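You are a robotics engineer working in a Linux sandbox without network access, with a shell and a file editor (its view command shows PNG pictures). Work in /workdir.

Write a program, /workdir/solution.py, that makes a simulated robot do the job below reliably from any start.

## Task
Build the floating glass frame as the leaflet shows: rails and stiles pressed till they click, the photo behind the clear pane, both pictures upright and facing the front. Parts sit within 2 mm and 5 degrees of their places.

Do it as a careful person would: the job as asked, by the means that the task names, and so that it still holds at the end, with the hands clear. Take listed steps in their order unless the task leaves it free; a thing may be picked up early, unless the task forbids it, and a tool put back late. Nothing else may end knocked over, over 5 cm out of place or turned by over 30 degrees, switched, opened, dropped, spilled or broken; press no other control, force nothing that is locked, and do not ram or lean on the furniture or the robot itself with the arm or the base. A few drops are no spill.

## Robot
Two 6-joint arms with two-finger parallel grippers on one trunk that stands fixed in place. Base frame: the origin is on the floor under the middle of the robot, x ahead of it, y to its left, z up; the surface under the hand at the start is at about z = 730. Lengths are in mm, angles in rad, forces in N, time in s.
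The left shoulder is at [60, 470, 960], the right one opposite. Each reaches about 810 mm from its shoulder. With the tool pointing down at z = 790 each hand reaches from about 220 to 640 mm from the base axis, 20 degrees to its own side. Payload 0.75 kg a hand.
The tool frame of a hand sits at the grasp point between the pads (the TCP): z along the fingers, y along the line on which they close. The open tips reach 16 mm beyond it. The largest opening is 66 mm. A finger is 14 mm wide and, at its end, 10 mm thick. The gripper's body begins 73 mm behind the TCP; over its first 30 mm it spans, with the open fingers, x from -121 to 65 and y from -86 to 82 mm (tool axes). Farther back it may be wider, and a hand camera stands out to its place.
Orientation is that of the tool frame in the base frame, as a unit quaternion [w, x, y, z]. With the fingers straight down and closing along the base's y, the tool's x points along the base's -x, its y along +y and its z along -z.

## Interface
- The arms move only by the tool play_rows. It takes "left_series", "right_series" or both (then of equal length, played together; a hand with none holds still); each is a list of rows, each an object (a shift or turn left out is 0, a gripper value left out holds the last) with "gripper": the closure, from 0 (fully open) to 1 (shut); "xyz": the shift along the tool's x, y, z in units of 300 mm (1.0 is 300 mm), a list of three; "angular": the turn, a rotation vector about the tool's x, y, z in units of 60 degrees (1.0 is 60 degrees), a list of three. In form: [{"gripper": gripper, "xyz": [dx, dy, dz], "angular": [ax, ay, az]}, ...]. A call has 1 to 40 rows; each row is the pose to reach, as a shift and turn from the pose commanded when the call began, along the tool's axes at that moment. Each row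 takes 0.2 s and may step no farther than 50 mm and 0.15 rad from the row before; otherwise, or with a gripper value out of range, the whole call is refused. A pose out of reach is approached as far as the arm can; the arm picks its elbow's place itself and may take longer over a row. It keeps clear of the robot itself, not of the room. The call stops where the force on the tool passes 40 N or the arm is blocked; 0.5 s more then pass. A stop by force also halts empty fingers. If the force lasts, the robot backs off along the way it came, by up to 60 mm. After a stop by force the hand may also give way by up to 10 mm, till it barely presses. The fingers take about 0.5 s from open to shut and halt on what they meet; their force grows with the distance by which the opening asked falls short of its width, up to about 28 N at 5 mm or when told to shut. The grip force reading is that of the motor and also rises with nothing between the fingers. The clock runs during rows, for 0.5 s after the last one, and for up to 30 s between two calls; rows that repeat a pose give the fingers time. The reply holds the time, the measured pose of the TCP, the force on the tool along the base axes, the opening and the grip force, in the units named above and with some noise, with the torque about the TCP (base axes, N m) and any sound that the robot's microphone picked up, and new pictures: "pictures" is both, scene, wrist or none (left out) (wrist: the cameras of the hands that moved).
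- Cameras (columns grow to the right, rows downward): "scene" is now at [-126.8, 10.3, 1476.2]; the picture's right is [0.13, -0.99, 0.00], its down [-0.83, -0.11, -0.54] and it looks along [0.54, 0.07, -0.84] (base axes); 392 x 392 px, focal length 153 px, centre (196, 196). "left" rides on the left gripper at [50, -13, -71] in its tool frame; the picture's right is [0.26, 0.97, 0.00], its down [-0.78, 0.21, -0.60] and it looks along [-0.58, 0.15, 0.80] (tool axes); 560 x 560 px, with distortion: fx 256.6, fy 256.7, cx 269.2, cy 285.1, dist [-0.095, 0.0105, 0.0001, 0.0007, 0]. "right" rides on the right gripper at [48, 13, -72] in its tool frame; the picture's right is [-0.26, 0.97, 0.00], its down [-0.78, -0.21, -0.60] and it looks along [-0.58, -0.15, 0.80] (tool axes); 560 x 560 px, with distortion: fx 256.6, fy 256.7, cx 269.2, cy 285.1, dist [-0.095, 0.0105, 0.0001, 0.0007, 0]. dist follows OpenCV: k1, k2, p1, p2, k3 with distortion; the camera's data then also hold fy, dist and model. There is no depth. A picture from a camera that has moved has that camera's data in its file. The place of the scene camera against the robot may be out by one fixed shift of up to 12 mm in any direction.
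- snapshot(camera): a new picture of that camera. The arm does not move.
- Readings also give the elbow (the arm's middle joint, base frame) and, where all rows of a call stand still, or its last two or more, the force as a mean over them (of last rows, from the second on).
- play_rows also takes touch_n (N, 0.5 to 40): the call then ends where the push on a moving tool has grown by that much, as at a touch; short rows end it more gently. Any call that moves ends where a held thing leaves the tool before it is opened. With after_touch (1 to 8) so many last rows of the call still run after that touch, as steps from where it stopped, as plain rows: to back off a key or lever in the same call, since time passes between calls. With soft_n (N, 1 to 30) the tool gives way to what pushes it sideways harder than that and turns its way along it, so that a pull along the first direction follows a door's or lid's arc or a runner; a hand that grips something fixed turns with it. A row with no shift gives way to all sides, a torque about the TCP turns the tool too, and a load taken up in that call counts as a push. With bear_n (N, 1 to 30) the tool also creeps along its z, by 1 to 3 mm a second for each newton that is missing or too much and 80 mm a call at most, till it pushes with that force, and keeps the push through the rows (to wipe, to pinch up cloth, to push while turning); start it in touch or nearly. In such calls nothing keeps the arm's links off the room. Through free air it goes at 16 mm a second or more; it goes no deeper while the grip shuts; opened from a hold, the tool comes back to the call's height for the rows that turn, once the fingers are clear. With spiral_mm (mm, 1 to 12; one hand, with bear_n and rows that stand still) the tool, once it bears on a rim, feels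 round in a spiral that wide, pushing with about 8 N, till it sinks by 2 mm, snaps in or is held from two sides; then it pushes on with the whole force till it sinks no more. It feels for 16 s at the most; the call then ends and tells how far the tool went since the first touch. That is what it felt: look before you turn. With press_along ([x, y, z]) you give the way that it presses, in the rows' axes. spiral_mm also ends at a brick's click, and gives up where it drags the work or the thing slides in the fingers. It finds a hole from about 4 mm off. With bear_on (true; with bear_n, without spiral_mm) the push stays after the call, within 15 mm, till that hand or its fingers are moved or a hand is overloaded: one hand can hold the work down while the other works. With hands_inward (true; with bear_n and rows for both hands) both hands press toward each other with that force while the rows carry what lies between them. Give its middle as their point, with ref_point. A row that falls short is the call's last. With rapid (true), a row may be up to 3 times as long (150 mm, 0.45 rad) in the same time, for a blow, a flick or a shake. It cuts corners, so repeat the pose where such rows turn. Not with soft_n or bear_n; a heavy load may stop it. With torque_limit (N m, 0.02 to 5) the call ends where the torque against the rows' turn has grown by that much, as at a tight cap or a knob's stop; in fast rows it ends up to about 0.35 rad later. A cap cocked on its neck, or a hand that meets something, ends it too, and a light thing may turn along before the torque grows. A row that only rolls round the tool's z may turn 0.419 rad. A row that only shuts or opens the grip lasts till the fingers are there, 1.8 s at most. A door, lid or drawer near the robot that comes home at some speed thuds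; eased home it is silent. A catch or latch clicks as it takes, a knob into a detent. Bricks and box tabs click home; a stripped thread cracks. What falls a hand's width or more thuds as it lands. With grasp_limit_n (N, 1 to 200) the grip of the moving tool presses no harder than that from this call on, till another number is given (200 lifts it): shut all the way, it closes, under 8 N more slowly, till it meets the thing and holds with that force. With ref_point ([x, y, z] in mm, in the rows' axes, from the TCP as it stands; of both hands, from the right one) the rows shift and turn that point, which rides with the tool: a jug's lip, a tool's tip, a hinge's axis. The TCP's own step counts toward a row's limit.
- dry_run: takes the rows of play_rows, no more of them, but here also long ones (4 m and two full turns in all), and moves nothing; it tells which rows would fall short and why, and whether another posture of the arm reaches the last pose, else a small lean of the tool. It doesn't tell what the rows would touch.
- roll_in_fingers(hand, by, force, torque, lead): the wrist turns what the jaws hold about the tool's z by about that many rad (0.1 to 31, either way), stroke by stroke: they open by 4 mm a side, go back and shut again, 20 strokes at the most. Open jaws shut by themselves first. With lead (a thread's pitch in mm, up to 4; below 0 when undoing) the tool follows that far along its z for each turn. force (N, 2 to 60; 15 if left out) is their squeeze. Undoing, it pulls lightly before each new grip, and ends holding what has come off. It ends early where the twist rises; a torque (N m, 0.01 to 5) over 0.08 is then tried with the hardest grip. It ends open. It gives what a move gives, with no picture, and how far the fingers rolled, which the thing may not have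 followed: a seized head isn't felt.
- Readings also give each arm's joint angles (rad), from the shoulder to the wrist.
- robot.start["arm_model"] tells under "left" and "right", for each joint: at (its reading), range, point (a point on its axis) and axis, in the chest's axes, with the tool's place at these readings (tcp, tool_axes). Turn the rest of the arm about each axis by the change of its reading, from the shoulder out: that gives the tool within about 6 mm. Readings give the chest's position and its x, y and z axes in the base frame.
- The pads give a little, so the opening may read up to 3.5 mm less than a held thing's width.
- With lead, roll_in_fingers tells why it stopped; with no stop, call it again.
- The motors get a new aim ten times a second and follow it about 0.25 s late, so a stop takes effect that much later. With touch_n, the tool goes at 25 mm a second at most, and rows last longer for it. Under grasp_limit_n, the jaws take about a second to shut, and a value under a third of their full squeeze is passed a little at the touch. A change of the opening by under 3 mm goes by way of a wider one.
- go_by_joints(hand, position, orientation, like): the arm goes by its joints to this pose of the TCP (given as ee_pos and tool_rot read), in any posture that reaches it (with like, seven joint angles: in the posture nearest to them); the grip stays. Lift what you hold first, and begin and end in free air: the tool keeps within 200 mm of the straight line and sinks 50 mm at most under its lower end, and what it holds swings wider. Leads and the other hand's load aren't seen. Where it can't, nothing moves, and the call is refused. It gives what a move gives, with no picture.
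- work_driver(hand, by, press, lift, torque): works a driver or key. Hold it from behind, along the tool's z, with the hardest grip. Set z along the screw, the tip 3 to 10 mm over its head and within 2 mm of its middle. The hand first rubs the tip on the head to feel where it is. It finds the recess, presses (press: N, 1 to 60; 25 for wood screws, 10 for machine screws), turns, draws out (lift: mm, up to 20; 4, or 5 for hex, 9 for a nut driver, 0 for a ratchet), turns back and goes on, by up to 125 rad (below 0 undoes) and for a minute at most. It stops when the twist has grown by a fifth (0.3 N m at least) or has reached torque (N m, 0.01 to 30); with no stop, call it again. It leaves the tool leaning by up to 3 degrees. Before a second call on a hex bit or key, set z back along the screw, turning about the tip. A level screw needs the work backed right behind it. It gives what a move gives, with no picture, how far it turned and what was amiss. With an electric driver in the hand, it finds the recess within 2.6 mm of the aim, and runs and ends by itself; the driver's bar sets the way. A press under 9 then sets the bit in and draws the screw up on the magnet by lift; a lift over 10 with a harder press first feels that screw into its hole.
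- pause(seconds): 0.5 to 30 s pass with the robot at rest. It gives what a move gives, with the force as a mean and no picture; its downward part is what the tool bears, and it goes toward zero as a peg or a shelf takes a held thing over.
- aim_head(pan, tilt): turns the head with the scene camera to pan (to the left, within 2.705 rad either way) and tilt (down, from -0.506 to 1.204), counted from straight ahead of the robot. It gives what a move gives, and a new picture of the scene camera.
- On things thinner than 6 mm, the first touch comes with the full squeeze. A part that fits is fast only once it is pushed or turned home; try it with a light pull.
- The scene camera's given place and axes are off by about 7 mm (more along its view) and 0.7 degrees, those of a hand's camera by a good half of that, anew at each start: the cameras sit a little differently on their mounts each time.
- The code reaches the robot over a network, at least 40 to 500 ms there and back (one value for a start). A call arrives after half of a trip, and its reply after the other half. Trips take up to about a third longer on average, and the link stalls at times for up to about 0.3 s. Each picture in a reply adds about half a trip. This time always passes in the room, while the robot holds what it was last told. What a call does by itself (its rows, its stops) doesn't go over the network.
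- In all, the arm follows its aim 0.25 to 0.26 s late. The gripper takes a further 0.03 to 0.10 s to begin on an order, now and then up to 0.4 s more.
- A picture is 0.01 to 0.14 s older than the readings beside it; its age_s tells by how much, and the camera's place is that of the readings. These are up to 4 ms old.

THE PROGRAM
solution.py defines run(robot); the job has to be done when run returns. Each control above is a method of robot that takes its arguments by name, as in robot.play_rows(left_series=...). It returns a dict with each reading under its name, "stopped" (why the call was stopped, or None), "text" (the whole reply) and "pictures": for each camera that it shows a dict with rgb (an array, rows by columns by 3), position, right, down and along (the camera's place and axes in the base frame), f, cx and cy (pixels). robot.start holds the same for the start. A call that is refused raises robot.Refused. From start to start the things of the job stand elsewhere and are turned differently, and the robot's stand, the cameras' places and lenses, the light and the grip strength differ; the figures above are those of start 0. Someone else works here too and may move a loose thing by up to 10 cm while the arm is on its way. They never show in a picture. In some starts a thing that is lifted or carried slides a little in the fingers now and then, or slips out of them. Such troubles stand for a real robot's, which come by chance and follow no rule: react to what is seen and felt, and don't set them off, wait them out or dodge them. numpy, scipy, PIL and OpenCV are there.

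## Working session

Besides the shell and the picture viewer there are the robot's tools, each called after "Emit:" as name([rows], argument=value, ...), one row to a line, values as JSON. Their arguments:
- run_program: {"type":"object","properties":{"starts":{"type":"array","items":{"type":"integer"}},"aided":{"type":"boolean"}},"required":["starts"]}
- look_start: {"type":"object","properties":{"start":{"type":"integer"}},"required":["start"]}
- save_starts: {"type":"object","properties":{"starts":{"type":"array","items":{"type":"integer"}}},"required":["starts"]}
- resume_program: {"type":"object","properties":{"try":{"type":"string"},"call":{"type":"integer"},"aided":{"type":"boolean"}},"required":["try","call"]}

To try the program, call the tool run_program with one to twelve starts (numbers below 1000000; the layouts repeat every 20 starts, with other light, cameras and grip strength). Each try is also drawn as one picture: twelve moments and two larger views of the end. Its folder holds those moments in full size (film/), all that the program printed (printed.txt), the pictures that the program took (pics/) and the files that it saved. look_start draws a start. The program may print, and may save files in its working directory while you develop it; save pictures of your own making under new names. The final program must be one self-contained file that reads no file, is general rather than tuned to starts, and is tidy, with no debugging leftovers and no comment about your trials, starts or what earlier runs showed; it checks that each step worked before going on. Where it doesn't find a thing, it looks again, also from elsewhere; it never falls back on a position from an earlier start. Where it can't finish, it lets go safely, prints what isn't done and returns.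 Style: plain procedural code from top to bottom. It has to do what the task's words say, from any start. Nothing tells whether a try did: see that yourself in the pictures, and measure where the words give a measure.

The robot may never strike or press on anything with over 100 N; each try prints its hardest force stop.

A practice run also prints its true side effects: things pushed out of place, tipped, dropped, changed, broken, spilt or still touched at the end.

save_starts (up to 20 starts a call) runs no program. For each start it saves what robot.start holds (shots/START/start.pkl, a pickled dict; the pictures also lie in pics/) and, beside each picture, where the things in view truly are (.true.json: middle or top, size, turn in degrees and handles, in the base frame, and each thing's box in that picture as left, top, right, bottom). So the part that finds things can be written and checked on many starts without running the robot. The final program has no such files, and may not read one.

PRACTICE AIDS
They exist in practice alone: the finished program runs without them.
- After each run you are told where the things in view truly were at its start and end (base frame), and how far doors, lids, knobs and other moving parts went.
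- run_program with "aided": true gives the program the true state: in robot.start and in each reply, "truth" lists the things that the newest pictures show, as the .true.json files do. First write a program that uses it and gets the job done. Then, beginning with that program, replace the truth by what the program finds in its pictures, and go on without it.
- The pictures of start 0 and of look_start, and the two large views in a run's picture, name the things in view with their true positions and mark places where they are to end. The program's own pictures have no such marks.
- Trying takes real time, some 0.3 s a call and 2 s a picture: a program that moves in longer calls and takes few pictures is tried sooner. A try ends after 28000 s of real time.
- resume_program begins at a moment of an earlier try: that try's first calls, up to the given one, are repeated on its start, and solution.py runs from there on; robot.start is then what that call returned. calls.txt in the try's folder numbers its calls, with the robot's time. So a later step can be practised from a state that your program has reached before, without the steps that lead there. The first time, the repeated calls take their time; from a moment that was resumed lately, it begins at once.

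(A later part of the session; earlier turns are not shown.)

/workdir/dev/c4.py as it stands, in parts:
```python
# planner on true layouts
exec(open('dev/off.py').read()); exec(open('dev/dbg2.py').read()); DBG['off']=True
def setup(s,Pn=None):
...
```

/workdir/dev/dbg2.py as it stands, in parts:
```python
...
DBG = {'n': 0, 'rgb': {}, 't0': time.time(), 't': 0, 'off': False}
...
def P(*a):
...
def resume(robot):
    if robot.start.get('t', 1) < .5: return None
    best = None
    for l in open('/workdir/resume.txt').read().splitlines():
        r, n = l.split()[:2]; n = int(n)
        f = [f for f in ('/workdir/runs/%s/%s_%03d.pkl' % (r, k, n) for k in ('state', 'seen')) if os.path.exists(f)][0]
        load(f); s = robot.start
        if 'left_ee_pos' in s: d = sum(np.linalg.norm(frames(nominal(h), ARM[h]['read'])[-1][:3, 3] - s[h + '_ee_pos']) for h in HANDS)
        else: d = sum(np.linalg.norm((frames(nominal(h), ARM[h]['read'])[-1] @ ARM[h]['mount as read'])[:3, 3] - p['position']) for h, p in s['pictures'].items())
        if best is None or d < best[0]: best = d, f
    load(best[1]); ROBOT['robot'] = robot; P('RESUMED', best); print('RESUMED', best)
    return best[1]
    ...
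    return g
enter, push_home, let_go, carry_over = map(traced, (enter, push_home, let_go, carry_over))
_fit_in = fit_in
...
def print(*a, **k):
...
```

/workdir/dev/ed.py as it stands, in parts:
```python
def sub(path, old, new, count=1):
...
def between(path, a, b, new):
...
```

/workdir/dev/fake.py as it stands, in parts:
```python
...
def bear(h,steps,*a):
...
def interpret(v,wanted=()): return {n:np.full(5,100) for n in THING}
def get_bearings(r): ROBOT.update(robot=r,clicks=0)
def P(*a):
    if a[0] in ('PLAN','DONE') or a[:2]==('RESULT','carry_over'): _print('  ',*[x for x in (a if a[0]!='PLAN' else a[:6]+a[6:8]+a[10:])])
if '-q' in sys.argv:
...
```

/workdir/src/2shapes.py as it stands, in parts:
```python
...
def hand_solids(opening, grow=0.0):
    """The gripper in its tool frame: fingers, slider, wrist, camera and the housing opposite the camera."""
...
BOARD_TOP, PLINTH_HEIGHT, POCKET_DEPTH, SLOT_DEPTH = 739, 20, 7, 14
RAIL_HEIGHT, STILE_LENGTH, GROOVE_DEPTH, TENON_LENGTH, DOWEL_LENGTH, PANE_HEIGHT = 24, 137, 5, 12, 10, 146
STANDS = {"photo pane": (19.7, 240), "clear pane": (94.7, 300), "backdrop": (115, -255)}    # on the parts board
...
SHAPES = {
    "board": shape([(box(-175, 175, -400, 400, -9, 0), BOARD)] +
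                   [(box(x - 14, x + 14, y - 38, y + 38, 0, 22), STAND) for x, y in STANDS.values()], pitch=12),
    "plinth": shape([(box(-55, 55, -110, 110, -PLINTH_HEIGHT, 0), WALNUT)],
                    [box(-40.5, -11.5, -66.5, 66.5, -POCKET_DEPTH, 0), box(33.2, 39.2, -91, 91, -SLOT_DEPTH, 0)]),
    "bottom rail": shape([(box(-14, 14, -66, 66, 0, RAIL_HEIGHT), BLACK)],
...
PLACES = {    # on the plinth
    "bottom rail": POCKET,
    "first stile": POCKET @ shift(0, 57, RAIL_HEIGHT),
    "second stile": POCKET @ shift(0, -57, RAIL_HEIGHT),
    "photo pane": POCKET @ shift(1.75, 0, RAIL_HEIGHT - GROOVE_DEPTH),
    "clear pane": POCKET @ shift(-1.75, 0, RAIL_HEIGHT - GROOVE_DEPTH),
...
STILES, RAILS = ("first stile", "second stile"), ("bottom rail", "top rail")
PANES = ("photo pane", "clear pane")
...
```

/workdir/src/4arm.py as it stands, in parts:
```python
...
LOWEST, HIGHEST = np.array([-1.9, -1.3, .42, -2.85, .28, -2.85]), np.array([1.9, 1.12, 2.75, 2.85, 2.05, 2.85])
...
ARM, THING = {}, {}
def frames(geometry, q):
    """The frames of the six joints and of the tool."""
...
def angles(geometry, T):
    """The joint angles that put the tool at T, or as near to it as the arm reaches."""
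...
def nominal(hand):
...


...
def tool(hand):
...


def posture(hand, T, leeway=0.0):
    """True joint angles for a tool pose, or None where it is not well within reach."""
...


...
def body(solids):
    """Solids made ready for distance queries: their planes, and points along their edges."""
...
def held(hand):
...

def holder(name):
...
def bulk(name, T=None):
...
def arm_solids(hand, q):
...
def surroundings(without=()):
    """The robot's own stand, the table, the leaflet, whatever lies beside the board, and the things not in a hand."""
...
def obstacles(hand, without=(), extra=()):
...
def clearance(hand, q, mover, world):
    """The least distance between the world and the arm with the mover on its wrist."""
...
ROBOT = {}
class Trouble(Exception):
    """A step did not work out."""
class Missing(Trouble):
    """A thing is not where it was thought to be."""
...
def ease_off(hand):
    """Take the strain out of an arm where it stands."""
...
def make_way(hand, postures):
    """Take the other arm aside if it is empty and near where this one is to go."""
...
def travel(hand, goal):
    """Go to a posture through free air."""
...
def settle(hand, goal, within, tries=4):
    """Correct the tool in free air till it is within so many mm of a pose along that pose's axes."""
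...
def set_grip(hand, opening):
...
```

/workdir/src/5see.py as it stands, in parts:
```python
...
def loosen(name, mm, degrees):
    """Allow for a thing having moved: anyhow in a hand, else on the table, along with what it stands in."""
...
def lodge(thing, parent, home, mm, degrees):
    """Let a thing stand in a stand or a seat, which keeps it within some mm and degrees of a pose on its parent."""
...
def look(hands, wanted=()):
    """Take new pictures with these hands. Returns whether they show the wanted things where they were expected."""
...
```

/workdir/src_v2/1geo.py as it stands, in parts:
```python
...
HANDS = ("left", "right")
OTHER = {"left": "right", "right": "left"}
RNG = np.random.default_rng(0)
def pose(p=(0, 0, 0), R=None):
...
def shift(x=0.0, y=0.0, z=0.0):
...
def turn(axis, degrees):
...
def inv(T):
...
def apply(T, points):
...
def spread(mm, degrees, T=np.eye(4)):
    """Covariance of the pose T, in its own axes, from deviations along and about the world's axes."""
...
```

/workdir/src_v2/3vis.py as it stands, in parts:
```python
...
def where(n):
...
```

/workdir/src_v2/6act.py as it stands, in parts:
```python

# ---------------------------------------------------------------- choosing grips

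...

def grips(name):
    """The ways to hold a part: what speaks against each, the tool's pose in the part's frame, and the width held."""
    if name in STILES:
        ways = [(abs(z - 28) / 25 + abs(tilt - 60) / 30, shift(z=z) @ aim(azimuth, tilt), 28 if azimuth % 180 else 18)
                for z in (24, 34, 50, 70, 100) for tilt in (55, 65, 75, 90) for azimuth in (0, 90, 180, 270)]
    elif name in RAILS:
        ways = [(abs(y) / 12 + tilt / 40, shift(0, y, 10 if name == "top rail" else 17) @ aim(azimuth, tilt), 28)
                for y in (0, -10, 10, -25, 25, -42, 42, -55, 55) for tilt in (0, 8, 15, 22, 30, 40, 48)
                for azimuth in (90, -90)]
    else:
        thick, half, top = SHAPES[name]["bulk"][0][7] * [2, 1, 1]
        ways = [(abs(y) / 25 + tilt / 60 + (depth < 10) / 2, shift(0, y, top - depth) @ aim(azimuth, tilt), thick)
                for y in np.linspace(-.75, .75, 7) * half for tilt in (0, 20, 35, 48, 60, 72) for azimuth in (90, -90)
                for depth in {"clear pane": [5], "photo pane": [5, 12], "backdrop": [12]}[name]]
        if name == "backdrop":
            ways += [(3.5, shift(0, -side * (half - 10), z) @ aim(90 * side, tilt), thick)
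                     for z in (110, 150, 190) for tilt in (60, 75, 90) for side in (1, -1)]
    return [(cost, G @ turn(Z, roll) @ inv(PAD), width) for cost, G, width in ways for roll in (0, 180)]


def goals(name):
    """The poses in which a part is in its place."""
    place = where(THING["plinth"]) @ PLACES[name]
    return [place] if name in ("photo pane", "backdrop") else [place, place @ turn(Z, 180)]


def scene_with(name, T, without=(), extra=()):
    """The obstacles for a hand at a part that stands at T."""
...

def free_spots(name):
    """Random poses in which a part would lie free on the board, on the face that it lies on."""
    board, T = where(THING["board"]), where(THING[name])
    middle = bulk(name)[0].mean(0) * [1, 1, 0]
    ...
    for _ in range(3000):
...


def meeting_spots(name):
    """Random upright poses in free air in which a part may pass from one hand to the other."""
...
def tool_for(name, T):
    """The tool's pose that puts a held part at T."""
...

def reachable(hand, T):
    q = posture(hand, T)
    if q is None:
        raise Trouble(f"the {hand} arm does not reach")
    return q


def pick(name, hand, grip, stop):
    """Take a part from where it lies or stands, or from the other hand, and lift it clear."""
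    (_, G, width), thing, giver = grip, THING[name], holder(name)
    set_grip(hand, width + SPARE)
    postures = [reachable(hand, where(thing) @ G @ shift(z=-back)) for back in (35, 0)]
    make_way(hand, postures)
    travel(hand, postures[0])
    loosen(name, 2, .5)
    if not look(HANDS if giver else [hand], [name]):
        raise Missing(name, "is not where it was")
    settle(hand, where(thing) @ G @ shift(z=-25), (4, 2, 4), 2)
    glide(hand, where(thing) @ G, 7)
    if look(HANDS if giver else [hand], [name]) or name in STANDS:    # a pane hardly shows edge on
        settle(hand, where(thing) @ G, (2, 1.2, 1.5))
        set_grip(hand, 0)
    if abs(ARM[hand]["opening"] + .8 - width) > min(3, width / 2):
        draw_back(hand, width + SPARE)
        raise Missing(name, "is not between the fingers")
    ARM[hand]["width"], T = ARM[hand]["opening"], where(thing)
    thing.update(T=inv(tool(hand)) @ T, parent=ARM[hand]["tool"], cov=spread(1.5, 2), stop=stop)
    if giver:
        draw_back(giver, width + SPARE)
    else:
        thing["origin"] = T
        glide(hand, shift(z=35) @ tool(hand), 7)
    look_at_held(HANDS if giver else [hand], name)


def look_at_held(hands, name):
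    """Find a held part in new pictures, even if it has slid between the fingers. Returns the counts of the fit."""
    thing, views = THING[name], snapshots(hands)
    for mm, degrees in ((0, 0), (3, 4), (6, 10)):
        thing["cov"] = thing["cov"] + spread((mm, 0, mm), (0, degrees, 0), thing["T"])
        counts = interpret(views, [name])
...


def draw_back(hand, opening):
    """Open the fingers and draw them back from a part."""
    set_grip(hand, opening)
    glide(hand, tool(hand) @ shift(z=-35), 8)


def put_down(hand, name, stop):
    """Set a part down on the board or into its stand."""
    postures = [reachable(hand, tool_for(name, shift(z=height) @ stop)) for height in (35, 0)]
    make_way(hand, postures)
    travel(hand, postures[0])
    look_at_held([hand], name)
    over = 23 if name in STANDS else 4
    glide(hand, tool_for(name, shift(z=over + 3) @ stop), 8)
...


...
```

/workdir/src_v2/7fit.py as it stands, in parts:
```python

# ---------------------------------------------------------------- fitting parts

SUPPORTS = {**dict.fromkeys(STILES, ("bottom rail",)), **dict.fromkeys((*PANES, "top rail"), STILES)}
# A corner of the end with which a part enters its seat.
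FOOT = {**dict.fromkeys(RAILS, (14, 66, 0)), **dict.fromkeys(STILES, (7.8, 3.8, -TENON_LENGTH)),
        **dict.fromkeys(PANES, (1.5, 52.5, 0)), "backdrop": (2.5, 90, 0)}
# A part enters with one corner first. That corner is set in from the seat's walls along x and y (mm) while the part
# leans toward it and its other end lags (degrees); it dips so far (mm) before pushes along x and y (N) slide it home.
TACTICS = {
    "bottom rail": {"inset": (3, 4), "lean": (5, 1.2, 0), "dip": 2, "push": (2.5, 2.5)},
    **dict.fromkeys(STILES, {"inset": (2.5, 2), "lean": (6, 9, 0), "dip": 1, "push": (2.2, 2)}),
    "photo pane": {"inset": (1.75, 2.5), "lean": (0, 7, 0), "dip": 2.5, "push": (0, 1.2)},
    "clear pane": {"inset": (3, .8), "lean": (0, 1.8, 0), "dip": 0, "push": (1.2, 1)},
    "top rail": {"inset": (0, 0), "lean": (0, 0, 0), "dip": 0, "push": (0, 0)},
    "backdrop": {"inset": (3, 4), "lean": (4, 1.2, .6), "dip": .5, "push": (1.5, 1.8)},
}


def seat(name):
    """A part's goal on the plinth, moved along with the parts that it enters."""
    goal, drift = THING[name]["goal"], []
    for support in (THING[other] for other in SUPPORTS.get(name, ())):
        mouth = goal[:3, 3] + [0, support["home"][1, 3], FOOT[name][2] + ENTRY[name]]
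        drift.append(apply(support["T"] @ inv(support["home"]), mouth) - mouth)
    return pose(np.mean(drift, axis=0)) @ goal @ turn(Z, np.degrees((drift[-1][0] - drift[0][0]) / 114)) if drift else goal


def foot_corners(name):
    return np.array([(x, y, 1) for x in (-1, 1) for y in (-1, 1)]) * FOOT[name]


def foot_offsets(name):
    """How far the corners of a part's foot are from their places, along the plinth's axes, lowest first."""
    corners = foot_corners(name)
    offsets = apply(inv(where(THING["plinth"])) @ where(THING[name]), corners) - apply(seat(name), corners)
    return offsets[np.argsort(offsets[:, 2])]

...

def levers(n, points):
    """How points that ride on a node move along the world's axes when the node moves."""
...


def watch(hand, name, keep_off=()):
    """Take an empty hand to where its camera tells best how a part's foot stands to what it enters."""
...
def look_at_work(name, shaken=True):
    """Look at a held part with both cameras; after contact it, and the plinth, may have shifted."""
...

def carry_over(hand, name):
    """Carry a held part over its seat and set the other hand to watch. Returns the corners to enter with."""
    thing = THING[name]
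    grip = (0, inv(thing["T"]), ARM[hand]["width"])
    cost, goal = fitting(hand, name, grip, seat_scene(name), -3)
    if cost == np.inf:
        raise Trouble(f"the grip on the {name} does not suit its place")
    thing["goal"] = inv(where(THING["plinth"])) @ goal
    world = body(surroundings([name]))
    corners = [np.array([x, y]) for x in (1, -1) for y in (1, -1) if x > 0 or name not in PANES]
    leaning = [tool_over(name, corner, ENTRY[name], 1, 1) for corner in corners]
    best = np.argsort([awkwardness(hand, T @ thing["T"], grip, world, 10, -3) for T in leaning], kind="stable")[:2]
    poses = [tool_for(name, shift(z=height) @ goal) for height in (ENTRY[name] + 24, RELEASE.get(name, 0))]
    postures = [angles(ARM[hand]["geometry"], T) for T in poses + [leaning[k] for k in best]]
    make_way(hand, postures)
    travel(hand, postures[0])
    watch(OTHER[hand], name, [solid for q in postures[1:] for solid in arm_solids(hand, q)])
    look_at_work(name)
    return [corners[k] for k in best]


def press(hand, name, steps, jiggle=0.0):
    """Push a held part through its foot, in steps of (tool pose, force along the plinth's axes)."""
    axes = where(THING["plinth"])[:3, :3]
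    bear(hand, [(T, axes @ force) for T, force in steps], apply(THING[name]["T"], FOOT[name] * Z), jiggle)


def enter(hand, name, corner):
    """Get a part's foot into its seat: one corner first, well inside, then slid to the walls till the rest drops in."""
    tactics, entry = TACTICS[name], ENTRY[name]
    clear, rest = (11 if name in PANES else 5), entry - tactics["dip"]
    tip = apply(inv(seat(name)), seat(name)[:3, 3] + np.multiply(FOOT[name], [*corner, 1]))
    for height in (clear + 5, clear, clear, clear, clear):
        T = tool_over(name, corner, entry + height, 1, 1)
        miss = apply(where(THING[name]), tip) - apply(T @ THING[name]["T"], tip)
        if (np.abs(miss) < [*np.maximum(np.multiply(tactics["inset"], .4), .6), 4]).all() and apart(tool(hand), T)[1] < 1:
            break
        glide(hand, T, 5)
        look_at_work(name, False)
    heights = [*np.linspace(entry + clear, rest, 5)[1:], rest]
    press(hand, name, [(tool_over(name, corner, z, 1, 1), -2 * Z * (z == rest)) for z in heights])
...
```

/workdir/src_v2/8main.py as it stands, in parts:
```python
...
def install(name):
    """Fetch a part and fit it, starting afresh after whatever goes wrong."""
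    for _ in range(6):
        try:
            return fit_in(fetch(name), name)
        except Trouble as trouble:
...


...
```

```bash
cd /workdir && python - <<'EOF'
exec(open('dev/ed.py').read())
between('src/6act.py','# ---------------------------------------------------------------- choosing grips','def grips(name):','''# ---------------------------------------------------------------- how the parts go in

SUPPORTS = {**dict.fromkeys(STILES, ("bottom rail",)), **dict.fromkeys((*PANES, "top rail"), STILES)}
# How far above its place a part first meets its seat, and where the fingers must let go of it.
ENTRY = {"bottom rail": POCKET_DEPTH, "top rail": DOWEL_LENGTH, "backdrop": SLOT_DEPTH,
         **dict.fromkeys(STILES, TENON_LENGTH), **dict.fromkeys(PANES, STILE_LENGTH + GROOVE_DEPTH)}
RELEASE = {"clear pane": 23}
# A corner of the end with which a part enters its seat.
FOOT = {**dict.fromkeys(RAILS, (14, 66, 0)), **dict.fromkeys(STILES, (7.8, 3.8, -TENON_LENGTH)),
        **dict.fromkeys(PANES, (1.5, 52.5, 0)), "backdrop": (2.5, 90, 0)}
# A part enters with one corner first. That corner is set in from the seat's walls along x and y (mm) while the part
# leans toward it (degrees). It dips so far (mm) before pushes along x, along y and down (N) slide it to the walls.
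TACTICS = {
    "bottom rail": {"inset": (3, 4), "lean": (5, 1.2), "dip": 2, "push": (2.5, 2.5, 2)},
    **dict.fromkeys(STILES, {"inset": (2.5, 2), "lean": (6, 9), "dip": 1, "push": (2.2, 2, 2)}),
    "photo pane": {"inset": (1.75, 2.5), "lean": (0, 8), "dip": 5, "push": (0, 1.2, 0)},
    "clear pane": {"inset": (8, 9), "lean": (0, 11), "dip": 5, "push": (1.2, 1.2, 0)},
    "top rail": {"inset": (0, 0), "lean": (0, 0), "dip": 5, "push": (0, 0, 0)},
    "backdrop": {"inset": (0, 4), "lean": (0, 4), "dip": 5, "push": (0, 1.5, 0)},
}


def leading_corner(hand, name):
    """The signs along x and y of the corner that goes in first. An arm draws a part more gently than it pushes."""
    return np.array([1 if name in PANES else -1, 1 if hand == "left" else -1])


def over(hand, name, goal, height, inset=0.0, lean=0.0):
    """A part's pose with its leading corner over a goal on the plinth, with shares of the inset and of the lean."""
    corner, tactics = leading_corner(hand, name), TACTICS[name]
    pivot = pose(goal[:3, 3] + np.multiply(FOOT[name], [*corner, 1]))
    about_y, about_x = lean * corner * tactics["lean"] * [1, -1]
    leaning = pivot @ turn(Y, about_y) @ turn(X, about_x) @ inv(pivot)
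    return where(THING["plinth"]) @ shift(*-corner * tactics["inset"] * inset, height) @ leaning @ goal


# ---------------------------------------------------------------- choosing grips

PAD = shift(4, 0, 10)    # where the fingers touch, in the tool's frame
SPARE = 18               # how much wider than a part the fingers open around it


''')
between('src/6act.py','def goals(name):','def free_spots(name):','''def scene_with(name, T, extra=()):
    """The obstacles for a hand at a part that stands at T."""
    return body(surroundings([name]) + bulk(name, T) + list(extra))


def seat_scene(name):
    """The obstacles for a hand that fits a part."""
    return body(surroundings(PANES if name in PANES else [name]))


@functools.lru_cache(maxsize=None)
def hand_bodies(opening):
    solids = hand_solids(opening)
    return body(solids[:6]), body(solids[6:])


def awkwardness(hand, poses, width, world, strict=True):
    """What speaks against taking a hand with open fingers through some tool poses; inf if it cannot be."""
    postures = []
    for T in poses:
        postures.append(posture(hand, T, 0 if strict else .1))
        if postures[-1] is None:
            return np.inf
    fingers, palm = hand_bodies(round(width + SPARE))
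    room = min(min(4 * clearance(hand, q, fingers, world), clearance(hand, q, palm, world)) for q in postures[1:])
    reach = min(np.min(postures - LOWEST), np.min(HIGHEST - postures))
    return np.inf if room < (5 if strict else -3) else max(20 - room, 0) / 8 + max(.35 - reach, 0) * 7


def taking(hand, grip, T, world):
    """The awkwardness of taking or leaving a part at T."""
    _, G, width = grip
    return awkwardness(hand, [shift(z=35) @ T @ G, T @ G, T @ G @ shift(z=-35)], width, world)


def fitting(hand, name, grip, world, strict=True):
    """The awkwardness of fitting a part with a grip, and the goal on the plinth that suits the grip best."""
    (_, G, width), options = grip, []
    for goal in [PLACES[name], PLACES[name] @ turn(Z, 180)][:1 if name in ("photo pane", "backdrop") else 2]:
        entering, leaving = over(hand, name, goal, ENTRY[name], 1, 1), over(hand, name, goal, RELEASE.get(name, 0))
        poses = [shift(z=24) @ entering @ G, entering @ G, leaving @ G, leaving @ G @ shift(z=-35)]
        options.append((awkwardness(hand, poses, width, world, strict), goal))
    return min(options, key=lambda option: option[0])


def plan(name):
    """The hand and the grip to take a part with, and where to bring it for another grip if that is needed.

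    After setbacks, chance has a say, so that another grip gets its turn."""
    giver, T = holder(name), where(THING[name])
    ways = [(hand, grip) for hand in HANDS if hand != giver for grip in grips(name)]
    here, there = scene_with(name, T, arm_solids(giver, ARM[giver]["q"]) if giver else ()), seat_scene(name)
    own = np.array([grip[0] for _, grip in ways]) + RNG.uniform(0, .7 * ROBOT["setbacks"], len(ways))
    to_take = np.array([taking(hand, grip, T, here) for hand, grip in ways])
    to_fit = own + [fitting(hand, name, grip, there)[0] for hand, grip in ways]
    best = int(np.argmin(to_take + to_fit))
    options = [(to_take[best] + to_fit[best], *ways[best], None)]
    if options[0][0] > to_fit.min() + 4 and not giver:
        first = [k for k in np.argsort(to_take + .5 * own)[:12] if to_take[k] < np.inf]
        second = [k for k in np.argsort(to_fit)[:20] if to_fit[k] < np.inf]
        for stop in itertools.islice(meeting_spots(name) if name in STANDS else free_spots(name), 120):
            world = scene_with(name, stop)
            leaving, k = min(((to_take[k] + .5 * own[k] + taking(*ways[k], stop, world), k) for k in first),
                             default=(np.inf, 0))
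            if leaving == np.inf:
                continue
            hand, grip = ways[k]
            if name in STANDS:
                world = scene_with(name, stop, arm_solids(hand, posture(hand, stop @ grip[1])))
            retaking = min((to_fit[j] + taking(*ways[j], stop, world) for j in second
                            if name not in STANDS or ways[j][0] != hand), default=np.inf)
            options.append((2 + .3 * leaving + retaking, hand, grip, stop))
    cost, hand, grip, stop = min(options, key=lambda option: option[0])
    if cost == np.inf:
        raise Trouble(f"no grip on the {name} leads to its place")
    return hand, grip, stop


''')
between('src/6act.py','def reachable(hand, T):','def look_at_held','''def reachable(hand, T):
    q = posture(hand, T, .1)
    if q is None:
        raise Trouble(f"the {hand} arm does not reach")
    return q


def take_hold(hand, name, G, width):
    """Close the fingers on a part, with the tool at G in the part's frame."""
    thing, eyes = THING[name], HANDS if holder(name) else [hand]
    set_grip(hand, width + SPARE)
    postures = [reachable(hand, where(thing) @ G @ shift(z=-back)) for back in (35, 0)]
    make_way(hand, postures)
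    travel(hand, postures[0])
    loosen(name, 2, .5)
    if not look(eyes, [name]):
        raise Missing(name, "is not where it was")
    settle(hand, where(thing) @ G @ shift(z=-25), (4, 2, 4), 2)
    glide(hand, where(thing) @ G, 7)
    if look(eyes, [name]) or name in STANDS:    # a pane hardly shows edge on
        settle(hand, where(thing) @ G, (2, 1.2, 1.5))
        set_grip(hand, 0)
    if abs(ARM[hand]["opening"] + .8 - width) > min(3, width / 2):
        draw_back(hand, width + SPARE)
        raise Missing(name, "is not between the fingers")
    ARM[hand]["width"] = ARM[hand]["opening"]
    thing.update(T=inv(tool(hand)) @ where(thing), parent=ARM[hand]["tool"], cov=spread(1.5, 2))


def pick(name, hand, grip, stop):
    """Take a part from where it lies or stands, or from the other hand, and lift it clear."""
    (_, G, width), thing, giver = grip, THING[name], holder(name)
    take_hold(hand, name, G, width)
    thing["stop"] = stop
    if giver:
        draw_back(giver, width + SPARE)
    else:
        thing["origin"] = where(thing)
        glide(hand, shift(z=35) @ tool(hand), 7)
    look_at_held(HANDS if giver else [hand], name)


''')
between('src/6act.py','def draw_back(hand, opening):','def put_down','''def draw_back(hand, opening):
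    """Open the fingers and draw them back from a part, till they could shut or open wide without touching it."""
    set_grip(hand, opening)
    start, world = tool(hand), obstacles(hand)
    for back in range(35, 120, 20):
        if back > 35 and posture(hand, start @ shift(z=-back), .1) is None:
            return
        glide(hand, start @ shift(z=-back), 8)
        if min(clearance(hand, ARM[hand]["q"], hand_bodies(width)[0], world) for width in (0, 33, 66)) > 6:
            return


''')
open('src/7fit.py','w').write('''

# ---------------------------------------------------------------- fitting parts


def seat(name):
    """A part's goal on the plinth, moved along with the parts that it enters."""
    goal, drift = THING[name]["goal"], []
    for support in (THING[other] for other in SUPPORTS.get(name, ())):
        mouth = goal[:3, 3] + [0, support["home"][1, 3], FOOT[name][2] + ENTRY[name]]
        drift.append(apply(support["T"] @ inv(support["home"]), mouth) - mouth)
    if not drift:
        return goal
    return pose(np.mean(drift, axis=0)) @ goal @ turn(Z, np.degrees((drift[-1][0] - drift[0][0]) / 114))


def foot_corners(name):
    return np.array([(x, y, 1) for x in (-1, 1) for y in (-1, 1)]) * FOOT[name]


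def foot_offsets(name):
    """How far the corners of a part's foot are from their places, along the plinth's axes, lowest first."""
    corners = foot_corners(name)
    offsets = apply(inv(where(THING["plinth"])) @ where(THING[name]), corners) - apply(seat(name), corners)
    return offsets[np.argsort(offsets[:, 2])]


def height_of(name):
    return foot_offsets(name)[:, 2].mean()


def tool_over(hand, name, height, inset=0.0, lean=0.0):
    return tool_for(name, over(hand, name, seat(name), height, inset, lean))


''' + open('src_v2/7fit.py').read().split('def levers(n, points):')[1].split('def carry_over')[0].join(['def levers(n, points):','']) + '''def carry_over(hand, name):
    """Carry a held part over its seat and set the other hand to watch."""
    thing = THING[name]
    cost, thing["goal"] = fitting(hand, name, (0, inv(thing["T"]), ARM[hand]["width"]), seat_scene(name), False)
    if cost == np.inf:
        raise Trouble(f"the grip on the {name} does not suit its place")
    stages = ((ENTRY[name] + 24, 1, 1), (ENTRY[name], 1, 1), (ENTRY[name] - 6,), (RELEASE.get(name, 0),))
    postures = [angles(ARM[hand]["geometry"], tool_over(hand, name, *stage)) for stage in stages]
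    make_way(hand, postures)
    travel(hand, postures[0])
    watch(OTHER[hand], name, [solid for q in postures[1:] for solid in arm_solids(hand, q)])
    look_at_work(name)


def hover(hand, name, height, aside=(0, 0)):
    """Hold a part ready to enter its seat, by small corrections in free air. Returns whether it was there already."""
    T = shift(*aside) @ tool_over(hand, name, height, 1, 1)
    aimed = apply(T @ THING[name]["T"], foot_corners(name))
    allowed = [*np.clip(np.multiply(TACTICS[name]["inset"], .4), .45, 1.5), 2] + .2 * (aimed - aimed.min(0))[:, 2:]
    for attempt in range(10):
        miss = (apply(where(THING[name]), foot_corners(name)) - aimed) @ where(THING["plinth"])[:3, :3]
        if (np.abs(miss) < allowed * (1.3 if attempt == 0 else .9 + attempt / 10)).all():
            return attempt == 0
        glide(hand, T, 3)
    return False


def press(hand, name, steps, jiggle=0.0):
    """Push a held part through its foot, in steps of (tool pose, force along the plinth's axes)."""
    axes = where(THING["plinth"])[:3, :3]
    bear(hand, [(T, axes @ force) for T, force in steps], apply(THING[name]["T"], FOOT[name] * Z), jiggle)


def probe(hand, name):
    """Feel a part's leading corner into a narrow gap: set it down lightly, and lift and aim anew where it is held up."""
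    entry = ENTRY[name]
    for attempt in range(6):
        glide(hand, tool_over(hand, name, entry - 2.5, 1, 1), 1.5, touching=True)
        reached = foot_offsets(name)[0, 2]
        if reached > entry - 4:
            glide(hand, tool_over(hand, name, max(min(reached, entry) - 3, entry - 5.5), 1, 1), 1.5, touching=True)
        if foot_offsets(name)[0, 2] < entry - 2:
            return True
        glide(hand, shift(z=6) @ tool(hand), 3)
        if attempt % 2:
            look_at_work(name)
        hover(hand, name, entry + 5, RNG.normal(0, .15 * attempt, 2))
    return False


def enter(hand, name):
    """Get a part's foot into its seat: one corner first, well inside, then slid to the walls till the rest drops in."""
    tactics, entry, corner = TACTICS[name], ENTRY[name], leading_corner(hand, name)
    clear, rest, down = entry + (11 if name in PANES else 5), entry - tactics["dip"], tactics["push"][2]
    glide(hand, tool_over(hand, name, clear + 5, 1, 1), 5)
    for _ in range(3):
        look_at_work(name, False)
        if hover(hand, name, clear):
            break
    if down:
        heights = [*np.linspace(clear, rest, 5)[1:], rest]
        press(hand, name, [(tool_over(hand, name, z, 1, 1), -down * Z * (z == rest)) for z in heights])
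    elif not probe(hand, name):
        return False
    for strength in (1, 1.6, 2.3):
        x, y = strength * corner * tactics["push"][:2]
        lower, steps = min(rest, entry - 5), []
        for t in (.35, .7, 1, 1, 1, 1) if x else ():
            steps.append((tool_over(hand, name, rest, (1 - t, 1), 1), [t * x, 0, -down]))
        for t in (.35, .7, 1, 1, 1, 1, 1) if y else ():
            steps.append((tool_over(hand, name, rest, (x == 0, 1 - t), 1), [x, t * y, -down]))
        for t in (.2, .4, .6, .8, 1, 1, 1, 1):
            steps.append((tool_over(hand, name, rest + (lower - rest) * t, (x == 0, 0), 1 - .7 * t),
                          [.7 * x, .7 * y, -down - 1.5]))
        press(hand, name, steps, 1 if down else .6)
        look_at_work(name)
        offsets = foot_offsets(name)
        if (offsets[0, :2] * corner > [1.8 if name == "clear pane" else 3.5, 2.5]).any():
            return False
        if offsets[2, 2] < entry - 1.5:
            return True
        if not y:
            return False
    return False


def push_home(hand, name, clicks):
    """Straighten a part that has entered its seat, and push it down to its place; rails and stiles till they click."""
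    end, lean, stalls, seen_at = RELEASE.get(name, 0), .3, 0, height_of(name)
    sideways = .3 * leading_corner(hand, name) * TACTICS[name]["push"][:2]
    while ROBOT["clicks"] <= clicks and stalls < 3 and (lean or height_of(name) > end + 1.5):
        height, shares = height_of(name), (.15, .3, .5, .7, .85, 1, 1, 1, 1) if lean or stalls else (.35, .7, 1, 1)
        force = [*sideways * [lean > 0 or name in PANES, lean > 0], -2 - stalls]
        steps = [(tool_over(hand, name, height + max(-8, end - height) * t, (name == "photo pane", 0), lean * (1 - t)),
                  force) for t in shares]
        press(hand, name, steps, .8 if lean or stalls else 0)
        if lean or height_of(name) > height - 1 or height_of(name) < max(seen_at - 35, end + 1.5):
            look_at_work(name)
            seen_at = height_of(name)
        lean, stalls = 0, stalls + 1 if height_of(name) > height - 1 else 0
    if name in RAILS + STILES:
        snap_in(hand, name, 3 if name == "top rail" else clicks)    # the top rail presses every joint home
    return height_of(name) < end + 3.5


def snap_in(hand, name, clicks):
    """Press a part ever harder till more than so many clicks have been heard, or harder than any joint needs."""
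    for force in (7, 11, 15, 19):
        if ROBOT["clicks"] > clicks and height_of(name) < 2.5:
            return
        press(hand, name, [(tool_over(hand, name, min(height_of(name), 1)), -force * Z)] * 6, .6)
        look_at_work(name)


def let_go(hand, name):
    """Leave a part in its seat and see that it stays there."""
    ease_off(hand)
    slack = ((.4, .4, .4), (.2, 1.5, .3)) if name == "backdrop" else ((.8, .4, .4), (.2, .6, .3)) if name in PANES \\
        else ((.4, .4, .4), (.4, .4, .4))
    lodge(THING[name], THING["plinth"], THING[name]["goal"], *slack)
    draw_back(hand, ARM[hand]["width"] + SPARE)
    loosen("plinth", 1.2, .4)
    for _ in range(2):
        if look(HANDS, [name]):
            return
        watch(OTHER[hand], name)
    raise Missing(name, "does not show in its seat")


def top_offset(name):
    """How far the top of a standing part is from its place, across the part."""
    return apply(inv(where(THING["plinth"]) @ PLACES[name]) @ where(THING[name]), SHAPES[name]["bulk"][0][7] * Z)[0]


def leave_upright(hand, name):
    """Let go of a part so that it stands upright in a slot in which it could lean; take hold again if it does."""
    G, width = inv(THING[name]["T"]), ARM[hand]["width"]
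    for _ in range(4):
        for _ in range(4):
            ease_off(hand)
            look_at_work(name)
            if abs(top_offset(name)) < 1.2:
                break
            glide(hand, tool_over(hand, name, min(height_of(name), 1) - .5), 2, touching=True)
        let_go(hand, name)
        if abs(top_offset(name)) < 2.5:
            return
        take_hold(hand, name, G, width + .8)
    let_go(hand, name)
    print(f"The {name} leans a little in its slot.")


def fit_in(hand, name):
    """Put a held part into its place and let go of it."""
    carry_over(hand, name)
    for _ in range(4):
        clicks = ROBOT["clicks"]
        if (enter(hand, name) or ROBOT["clicks"] > clicks) and push_home(hand, name, clicks):
            return leave_upright(hand, name) if name == "backdrop" else let_go(hand, name)
        ease_off(hand)
        glide(hand, shift(z=ENTRY[name] + 14 - foot_offsets(name)[0, 2]) @ tool(hand), 5)
        look_at_work(name)
    raise Trouble(f"the {name} does not go into its seat")
''')
sub('src/8main.py','''    for _ in range(6):
        try:
            return fit_in''','''    for ROBOT["setbacks"] in range(6):
        try:
            return fit_in''')
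sub('dev/dbg2.py',"else: d = sum(np.linalg.norm((frames(nominal(h), ARM[h]['read'])[-1] @ ARM[h]['mount as read'])[:3, 3] - p['position']) for h, p in s['pictures'].items())","else: d = sum(np.linalg.norm((frames(nominal(h), ARM[h]['read'])[-1] @ ARM[h]['camera']['T'])[:3, 3] - p['position']) for h, p in s['pictures'].items())")
sub('dev/dbg2.py',"enter, push_home, let_go, carry_over = map(traced, (enter, push_home, let_go, carry_over))","""enter, push_home, let_go, carry_over, probe = map(traced, (enter, push_home, let_go, carry_over, probe))
def FO(name):
    o = foot_offsets(name); return 'low', o[0].round(1), 'high', o[3].round(1)
_hover, _press, _glide, _to = hover, press, glide, top_offset
def hover(hand, name, *a):
    n = DBG['n']; r = _hover(hand, name, *a); P('HOVER', name, DBG['n'] - n, 'moves', *FO(name)); return r
def press(hand, name, *a):
    _press(hand, name, *a); P('FOOT', *FO(name))
def glide(hand, goal, pace=12., touching=False):
    _glide(hand, goal, pace, touching)
    for name in held(hand):
        if touching and 'goal' in THING[name]: P('FOOT', *FO(name))
def top_offset(name):
    r = _to(name); P('TOP', round(r, 1)); return r""")
sub('dev/fake.py','ROBOT.update(robot=r,clicks=0)','ROBOT.update(robot=r,clicks=0,setbacks=0)')
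sub('dev/fake.py',"a[:2]==('RESULT','carry_over')","0")
EOF
python build.py dbg2 t9; cat dev/c4.py; time python dev/fake.py -q 0 1 4 6 8 10 11 14 2>&1 | cut -c1-420
```

```text
1735 lines
# planner on true layouts
exec(open('dev/off.py').read()); exec(open('dev/dbg2.py').read()); DBG['off']=True
def setup(s,Pn=None):
    st=pickle.load(open('shots/%d/start.pkl'%s,'rb'))
    THING.clear()
    for hand in HANDS:
        ARM[hand] = {"errors": np.zeros(30), "doubt": np.diag(ARM_DOUBT ** 2), "tool": node(np.eye(4)),"side": np.zeros(6), "open hand": shape([(s, HAND) for s in hand_solids(66, 1.5)])}
    note_readings(st); DBG['st']=st
    tr=json.load(open('shots/%d/pics/000_scene.true.json'%s))['things']
    Pc={1:(525,0),4:(575,50),13:(575,50),6:(525,100),9:(525,100),16:(525,100),8:(475,150),10:(475,0),17:(475,0),11:(475,100),12:(475,100),14:(475,-50),15:(475,-50)}.get(s%20,(475,50)); d=np.subtract(Pn or Pc,Pc); Pc=Pn or Pc; Pl=shift(Pc[0],Pc[1],759)
    THING['plinth']=node(Pl,spread(1,1),None,SHAPES['plinth']); THING['board']=node(Pl@shift(-50,0,-20),spread(1,1),None,SHAPES['board'])
    for n in STANDS: THING[n]=in_stand(n,THING['board'])
    for n,(x,y,yaw) in zip(STILES,[(-107,-182,2),(-115,-236,-3)]): THING[n]=node(Pl@shift(x,y,-6)@turn(Z,yaw)@turn(Y,-90)@shift(z=-STILE_LENGTH/2),spread(1,1),None,STILE)
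    for n in RAILS:
        t=[t for t in tr if n in t['name']]
        c,yaw=(t[0]['centre'][:2]+d,t[0]['yaw']) if t else ((Pc[0]-110,Pc[1]+(250 if n[0]=='b' else -320)),0)
        THING[n]=node(shift(c[0],c[1],739)@turn(Z,yaw-90),spread(1,1),None,SHAPES[n])

layout 0 [475.  50.]
  bottom l 5.3 [55 17] ->  bottom l 0.2 [ 0 17]  first  r 1.2 [ 0 24] ->  first  l 1.8 [ 0 70]  second r 1.8 [ 0 70]  photo  l 0.3 [  0 134]the photo pane does not go into its seat; trying again
the photo pane does not go into its seat; trying again
the photo pane does not go into its seat; trying again
Traceback (most recent call last):
  File "/workdir/dev/fake.py", line 44, in <module>
    DBG['t']=0; run(Fake()); _print(' t',round(DBG['t']))
                ~~~^^^^^^^^
  File "<string>", line 1731, in run
  File "<string>", line 132, in install
  File "<string>", line 1703, in install
  File "<string>", line 128, in fit_in
  File "<string>", line 1665, in fit_in
  File "<string>", line 110, in g
  File "<string>", line 1570, in enter
  File "<string>", line 110, in g
  File "<string>", line 1548, in probe
  File "<string>", line 121, in glide
  File "<string>", line 829, in glide
  File "/workdir/dev/fake.py", line 22, in play
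    c=frames(nominal(h),ps[-1])[-1]; DBG['goal']=c; _p2(h,ps); take_reading(h,c)
                                                    ~~~^^^^^^
  File "<string>", line 55, in play
  File "<string>", line 766, in play
  File "/workdir/dev/fake.py", line 20, in send
    r=_s2(h,c); return r
  File "<string>", line 745, in send
  File "<string>", line 45, in call
Cap
real	1m12.826s
user	1m8.142s
sys	0m5.687s
```

```bash
cd /workdir && cat > dev/c12.py <<'EOF'
exec(open('dev/c4.py').read()); ROBOT['setbacks']=0
for s in (0,1,4,8,14):
    setup(s); print('layout',s,where(THING['plinth'])[:2,3])
    lodge(THING['bottom rail'],THING['plinth'],PLACES['bottom rail'],1,1)
    for name in STILES:
        w=seat_scene(name)
        for h in HANDS:
            R=[]
            for g in grips(name):
                c,goal=fitting(h,name,g,w)
                e,l=over(h,name,goal,ENTRY[name],1,1),over(h,name,goal,0); G=g[1]
                if c<np.inf:
                    fi,pa=hand_bodies(round(g[2]+SPARE)); qs=[posture(h,T) for T in (e@G,l@G,l@G@shift(z=-35))]
                    R.append((round(g[0]+c,1),round(c,1),int((G@PAD)[2,3]),(goal@G)[:3,2].round(1),(goal@G)[2,0].round(1),[int(min(4*clearance(h,q,fi,w),clearance(h,q,pa,w))) for q in qs],np.minimum(qs-LOWEST,HIGHEST-qs).min(0).round(2)))
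            R.sort(key=lambda r:r[0]); seen=set()
            for r in R:
                if (r[2],r[0]) not in seen and len(seen)<3: seen.add((r[2],r[0])); print('  ',name[:3],h[0],*r)
        lodge(THING[name],THING['plinth'],PLACES[name],1,1)
EOF
python dev/c12.py | sed 's/  */ /g'
```

```text
layout 0 [475. 50.]
 fir l 1.0 0.0 50 [ 0.8 0. -0.6] 0.8 [23, 30, 22] [0.8 0.5 0.82 1.08 0.51 1.91]
 fir l 1.2 0.8 34 [ 0.8 0. -0.6] -0.8 [34, 40, 61] [0.81 0.47 0.84 1.06 0.5 0.23]
 fir l 1.3 1.0 24 [ 0.8 0. -0.6] -0.8 [30, 39, 55] [0.81 0.44 0.85 1.05 0.5 0.21]
 fir r 2.8 1.7 50 [ 0. 0.8 -0.6] -0.8 [27, 30, 33] [1.09 0.1 0.53 1.33 0.36 0.85]
 fir r 3.0 2.6 34 [ 0. 0.8 -0.6] -0.8 [14, 17, 32] [1.09 0.07 0.53 1.31 0.36 0.83]
 fir r 3.3 1.5 70 [ 0. 0.8 -0.6] -0.8 [40, 33, 33] [1.09 0.14 0.53 1.36 0.36 0.89]
 sec l 1.4 1.1 24 [ 0.8 0. -0.6] -0.8 [28, 26, 45] [0.71 0.19 0.81 1.39 0.59 0.59]
 sec l 1.4 1.0 34 [ 0.8 0. -0.6] -0.8 [28, 24, 43] [0.71 0.21 0.82 1.4 0.59 0.6 ]
 sec l 1.8 0.7 50 [ 0.8 0. -0.6] -0.8 [30, 25, 52] [0.71 0.24 0.82 1.42 0.59 0.63]
 sec r 1.1 0.7 34 [ 0.8 0. -0.6] -0.8 [35, 24, 43] [0.72 0.25 0.9 1.36 0.58 0.55]
 sec r 1.2 0.8 24 [ 0.8 0. -0.6] -0.8 [30, 26, 45] [0.72 0.23 0.9 1.35 0.58 0.54]
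 sec r 1.5 0.5 50 [ 0.8 0. -0.6] -0.8 [43, 25, 52] [0.72 0.28 0.9 1.38 0.58 0.58]
layout 1 [525. 0.]
 fir l 0.7 0.3 34 [ 0.8 0. -0.6] -0.8 [34, 40, 61] [0.86 0.3 1.01 1.21 0.47 0.48]
 fir l 0.8 0.5 24 [ 0.8 0. -0.6] -0.8 [31, 40, 55] [0.86 0.28 1.01 1.2 0.47 0.46]
 fir l 1.0 0.6 34 [ 0.9 0. -0.4] -0.9 [38, 40, 38] [0.82 0.26 1.05 1.03 0.61 0.29]
 fir r 2.9 1.8 50 [ 0. 0.8 -0.6] -0.8 [27, 30, 33] [1.22 0.09 0.51 1.4 0.47 0.86]
 fir r 3.1 2.7 34 [ 0. 0.8 -0.6] -0.8 [14, 17, 32] [1.22 0.06 0.5 1.38 0.47 0.84]
 fir r 3.4 1.6 70 [ 0. 0.8 -0.6] -0.8 [40, 33, 33] [1.22 0.12 0.51 1.42 0.48 0.89]
 sec l 5.3 2.3 100 [ 0.8 0. -0.6] 0.8 [38, 36, 65] [0.75 0.02 0.23 1.62 0.63 1.15]
 sec l 5.4 2.3 100 [ 0.8 0. -0.6] -0.8 [45, 36, 58] [0.76 0.02 0.19 1.63 0.63 1. ]
 sec l 5.8 2.4 100 [ 1. 0. -0.3] -1.0 [43, 52, 57] [0.7 0. 0.38 1.19 0.81 0.64]
 sec r 0.7 0.3 34 [ 0.8 0. -0.6] -0.8 [35, 24, 43] [0.86 0.3 1.01 1.21 0.47 0.48]
 sec r 0.8 0.5 24 [ 0.8 0. -0.6] -0.8 [33, 26, 45] [0.86 0.28 1.01 1.2 0.47 0.46]
 sec r 1.0 0.6 34 [ 0.9 0. -0.4] -0.9 [38, 34, 38] [0.82 0.26 1.05 1.03 0.61 0.29]
layout 4 [575. 50.]
 fir l 0.5 0.1 34 [ 0.8 0. -0.6] -0.8 [34, 40, 61] [1. 0.33 1.07 1.06 0.37 0.42]
 fir l 0.6 0.3 24 [ 0.8 0. -0.6] -0.8 [31, 40, 55] [1. 0.31 1.06 1.04 0.37 0.39]
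 fir l 1.0 0.0 50 [ 0.8 0. -0.6] -0.8 [38, 40, 63] [1. 0.36 1.07 1.09 0.36 0.46]
 sec l 2.7 2.3 34 [ 0.8 0. -0.6] -0.8 [28, 24, 43] [0.88 0.02 0.42 1.48 0.48 0.86]
 sec l 2.8 2.4 34 [ 0.9 0. -0.4] -0.9 [38, 34, 55] [0.84 0. 0.5 1.23 0.59 0.63]
 sec l 3.1 2.1 50 [ 0.8 0. -0.6] -0.8 [30, 25, 52] [0.88 0.05 0.43 1.5 0.48 0.88]
 sec r 2.3 1.9 34 [ 0.8 0. -0.6] -0.8 [35, 24, 43] [0.89 0.07 0.53 1.43 0.46 0.8 ]
 sec r 2.4 2.1 24 [ 0.8 0. -0.6] -0.8 [33, 26, 45] [0.89 0.05 0.53 1.42 0.46 0.79]
 sec r 2.5 2.1 34 [ 0.9 0. -0.4] -0.9 [38, 34, 55] [0.86 0.05 0.6 1.18 0.58 0.57]
layout 8 [475. 150.]
 fir l 1.0 0.0 50 [ 0.8 0. -0.6] 0.8 [23, 30, 22] [0.95 0.66 0.49 0.74 0.43 2.16]
 fir l 1.8 0.0 70 [ 0.8 0. -0.6] 0.8 [43, 41, 24] [0.95 0.72 0.47 0.78 0.42 2.07]
 fir l 1.9 1.5 34 [ 0.8 0. -0.6] 0.8 [7, 14, 24] [0.95 0.61 0.51 0.71 0.44 2.23]
 sec l 0.9 0.5 34 [ 0.8 0. -0.6] -0.8 [28, 24, 43] [0.8 0.44 0.89 1.11 0.51 0.27]
 sec l 1.0 0.7 24 [ 0.8 0. -0.6] -0.8 [28, 26, 45] [0.8 0.42 0.91 1.09 0.51 0.25]
 sec l 1.0 0.0 50 [ 0.8 0. -0.6] 0.8 [23, 28, 22] [0.79 0.47 0.87 1.12 0.52 1.87]
layout 14 [475. -50.]
 fir l 1.1 0.7 34 [ 0.8 0. -0.6] -0.8 [34, 40, 61] [0.72 0.25 0.9 1.36 0.58 0.55]
 fir l 1.2 0.8 24 [ 0.8 0. -0.6] -0.8 [30, 39, 55] [0.72 0.23 0.9 1.35 0.58 0.54]
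 fir l 1.5 0.5 50 [ 0.8 0. -0.6] -0.8 [38, 40, 63] [0.72 0.28 0.9 1.38 0.58 0.58]
 fir r 1.2 0.1 50 [ 0. 0.8 -0.6] -0.8 [27, 30, 33] [1.23 0.33 1. 1.17 0.44 0.54]
 fir r 1.4 1.1 24 [ 0.8 0. -0.6] -0.8 [30, 39, 55] [0.71 0.19 0.81 1.39 0.59 0.59]
 fir r 1.4 1.0 34 [ 0.8 0. -0.6] -0.8 [40, 40, 61] [0.71 0.21 0.82 1.4 0.59 0.6 ]
 sec r 1.0 0.0 50 [ 0.8 0. -0.6] 0.8 [23, 28, 22] [0.8 0.5 0.82 1.08 0.51 1.91]
 sec r 1.2 0.8 34 [ 0.8 0. -0.6] -0.8 [35, 24, 43] [0.81 0.47 0.84 1.06 0.5 0.23]
 sec r 1.3 1.0 24 [ 0.8 0. -0.6] -0.8 [30, 26, 45] [0.81 0.44 0.85 1.05 0.5 0.21]
```

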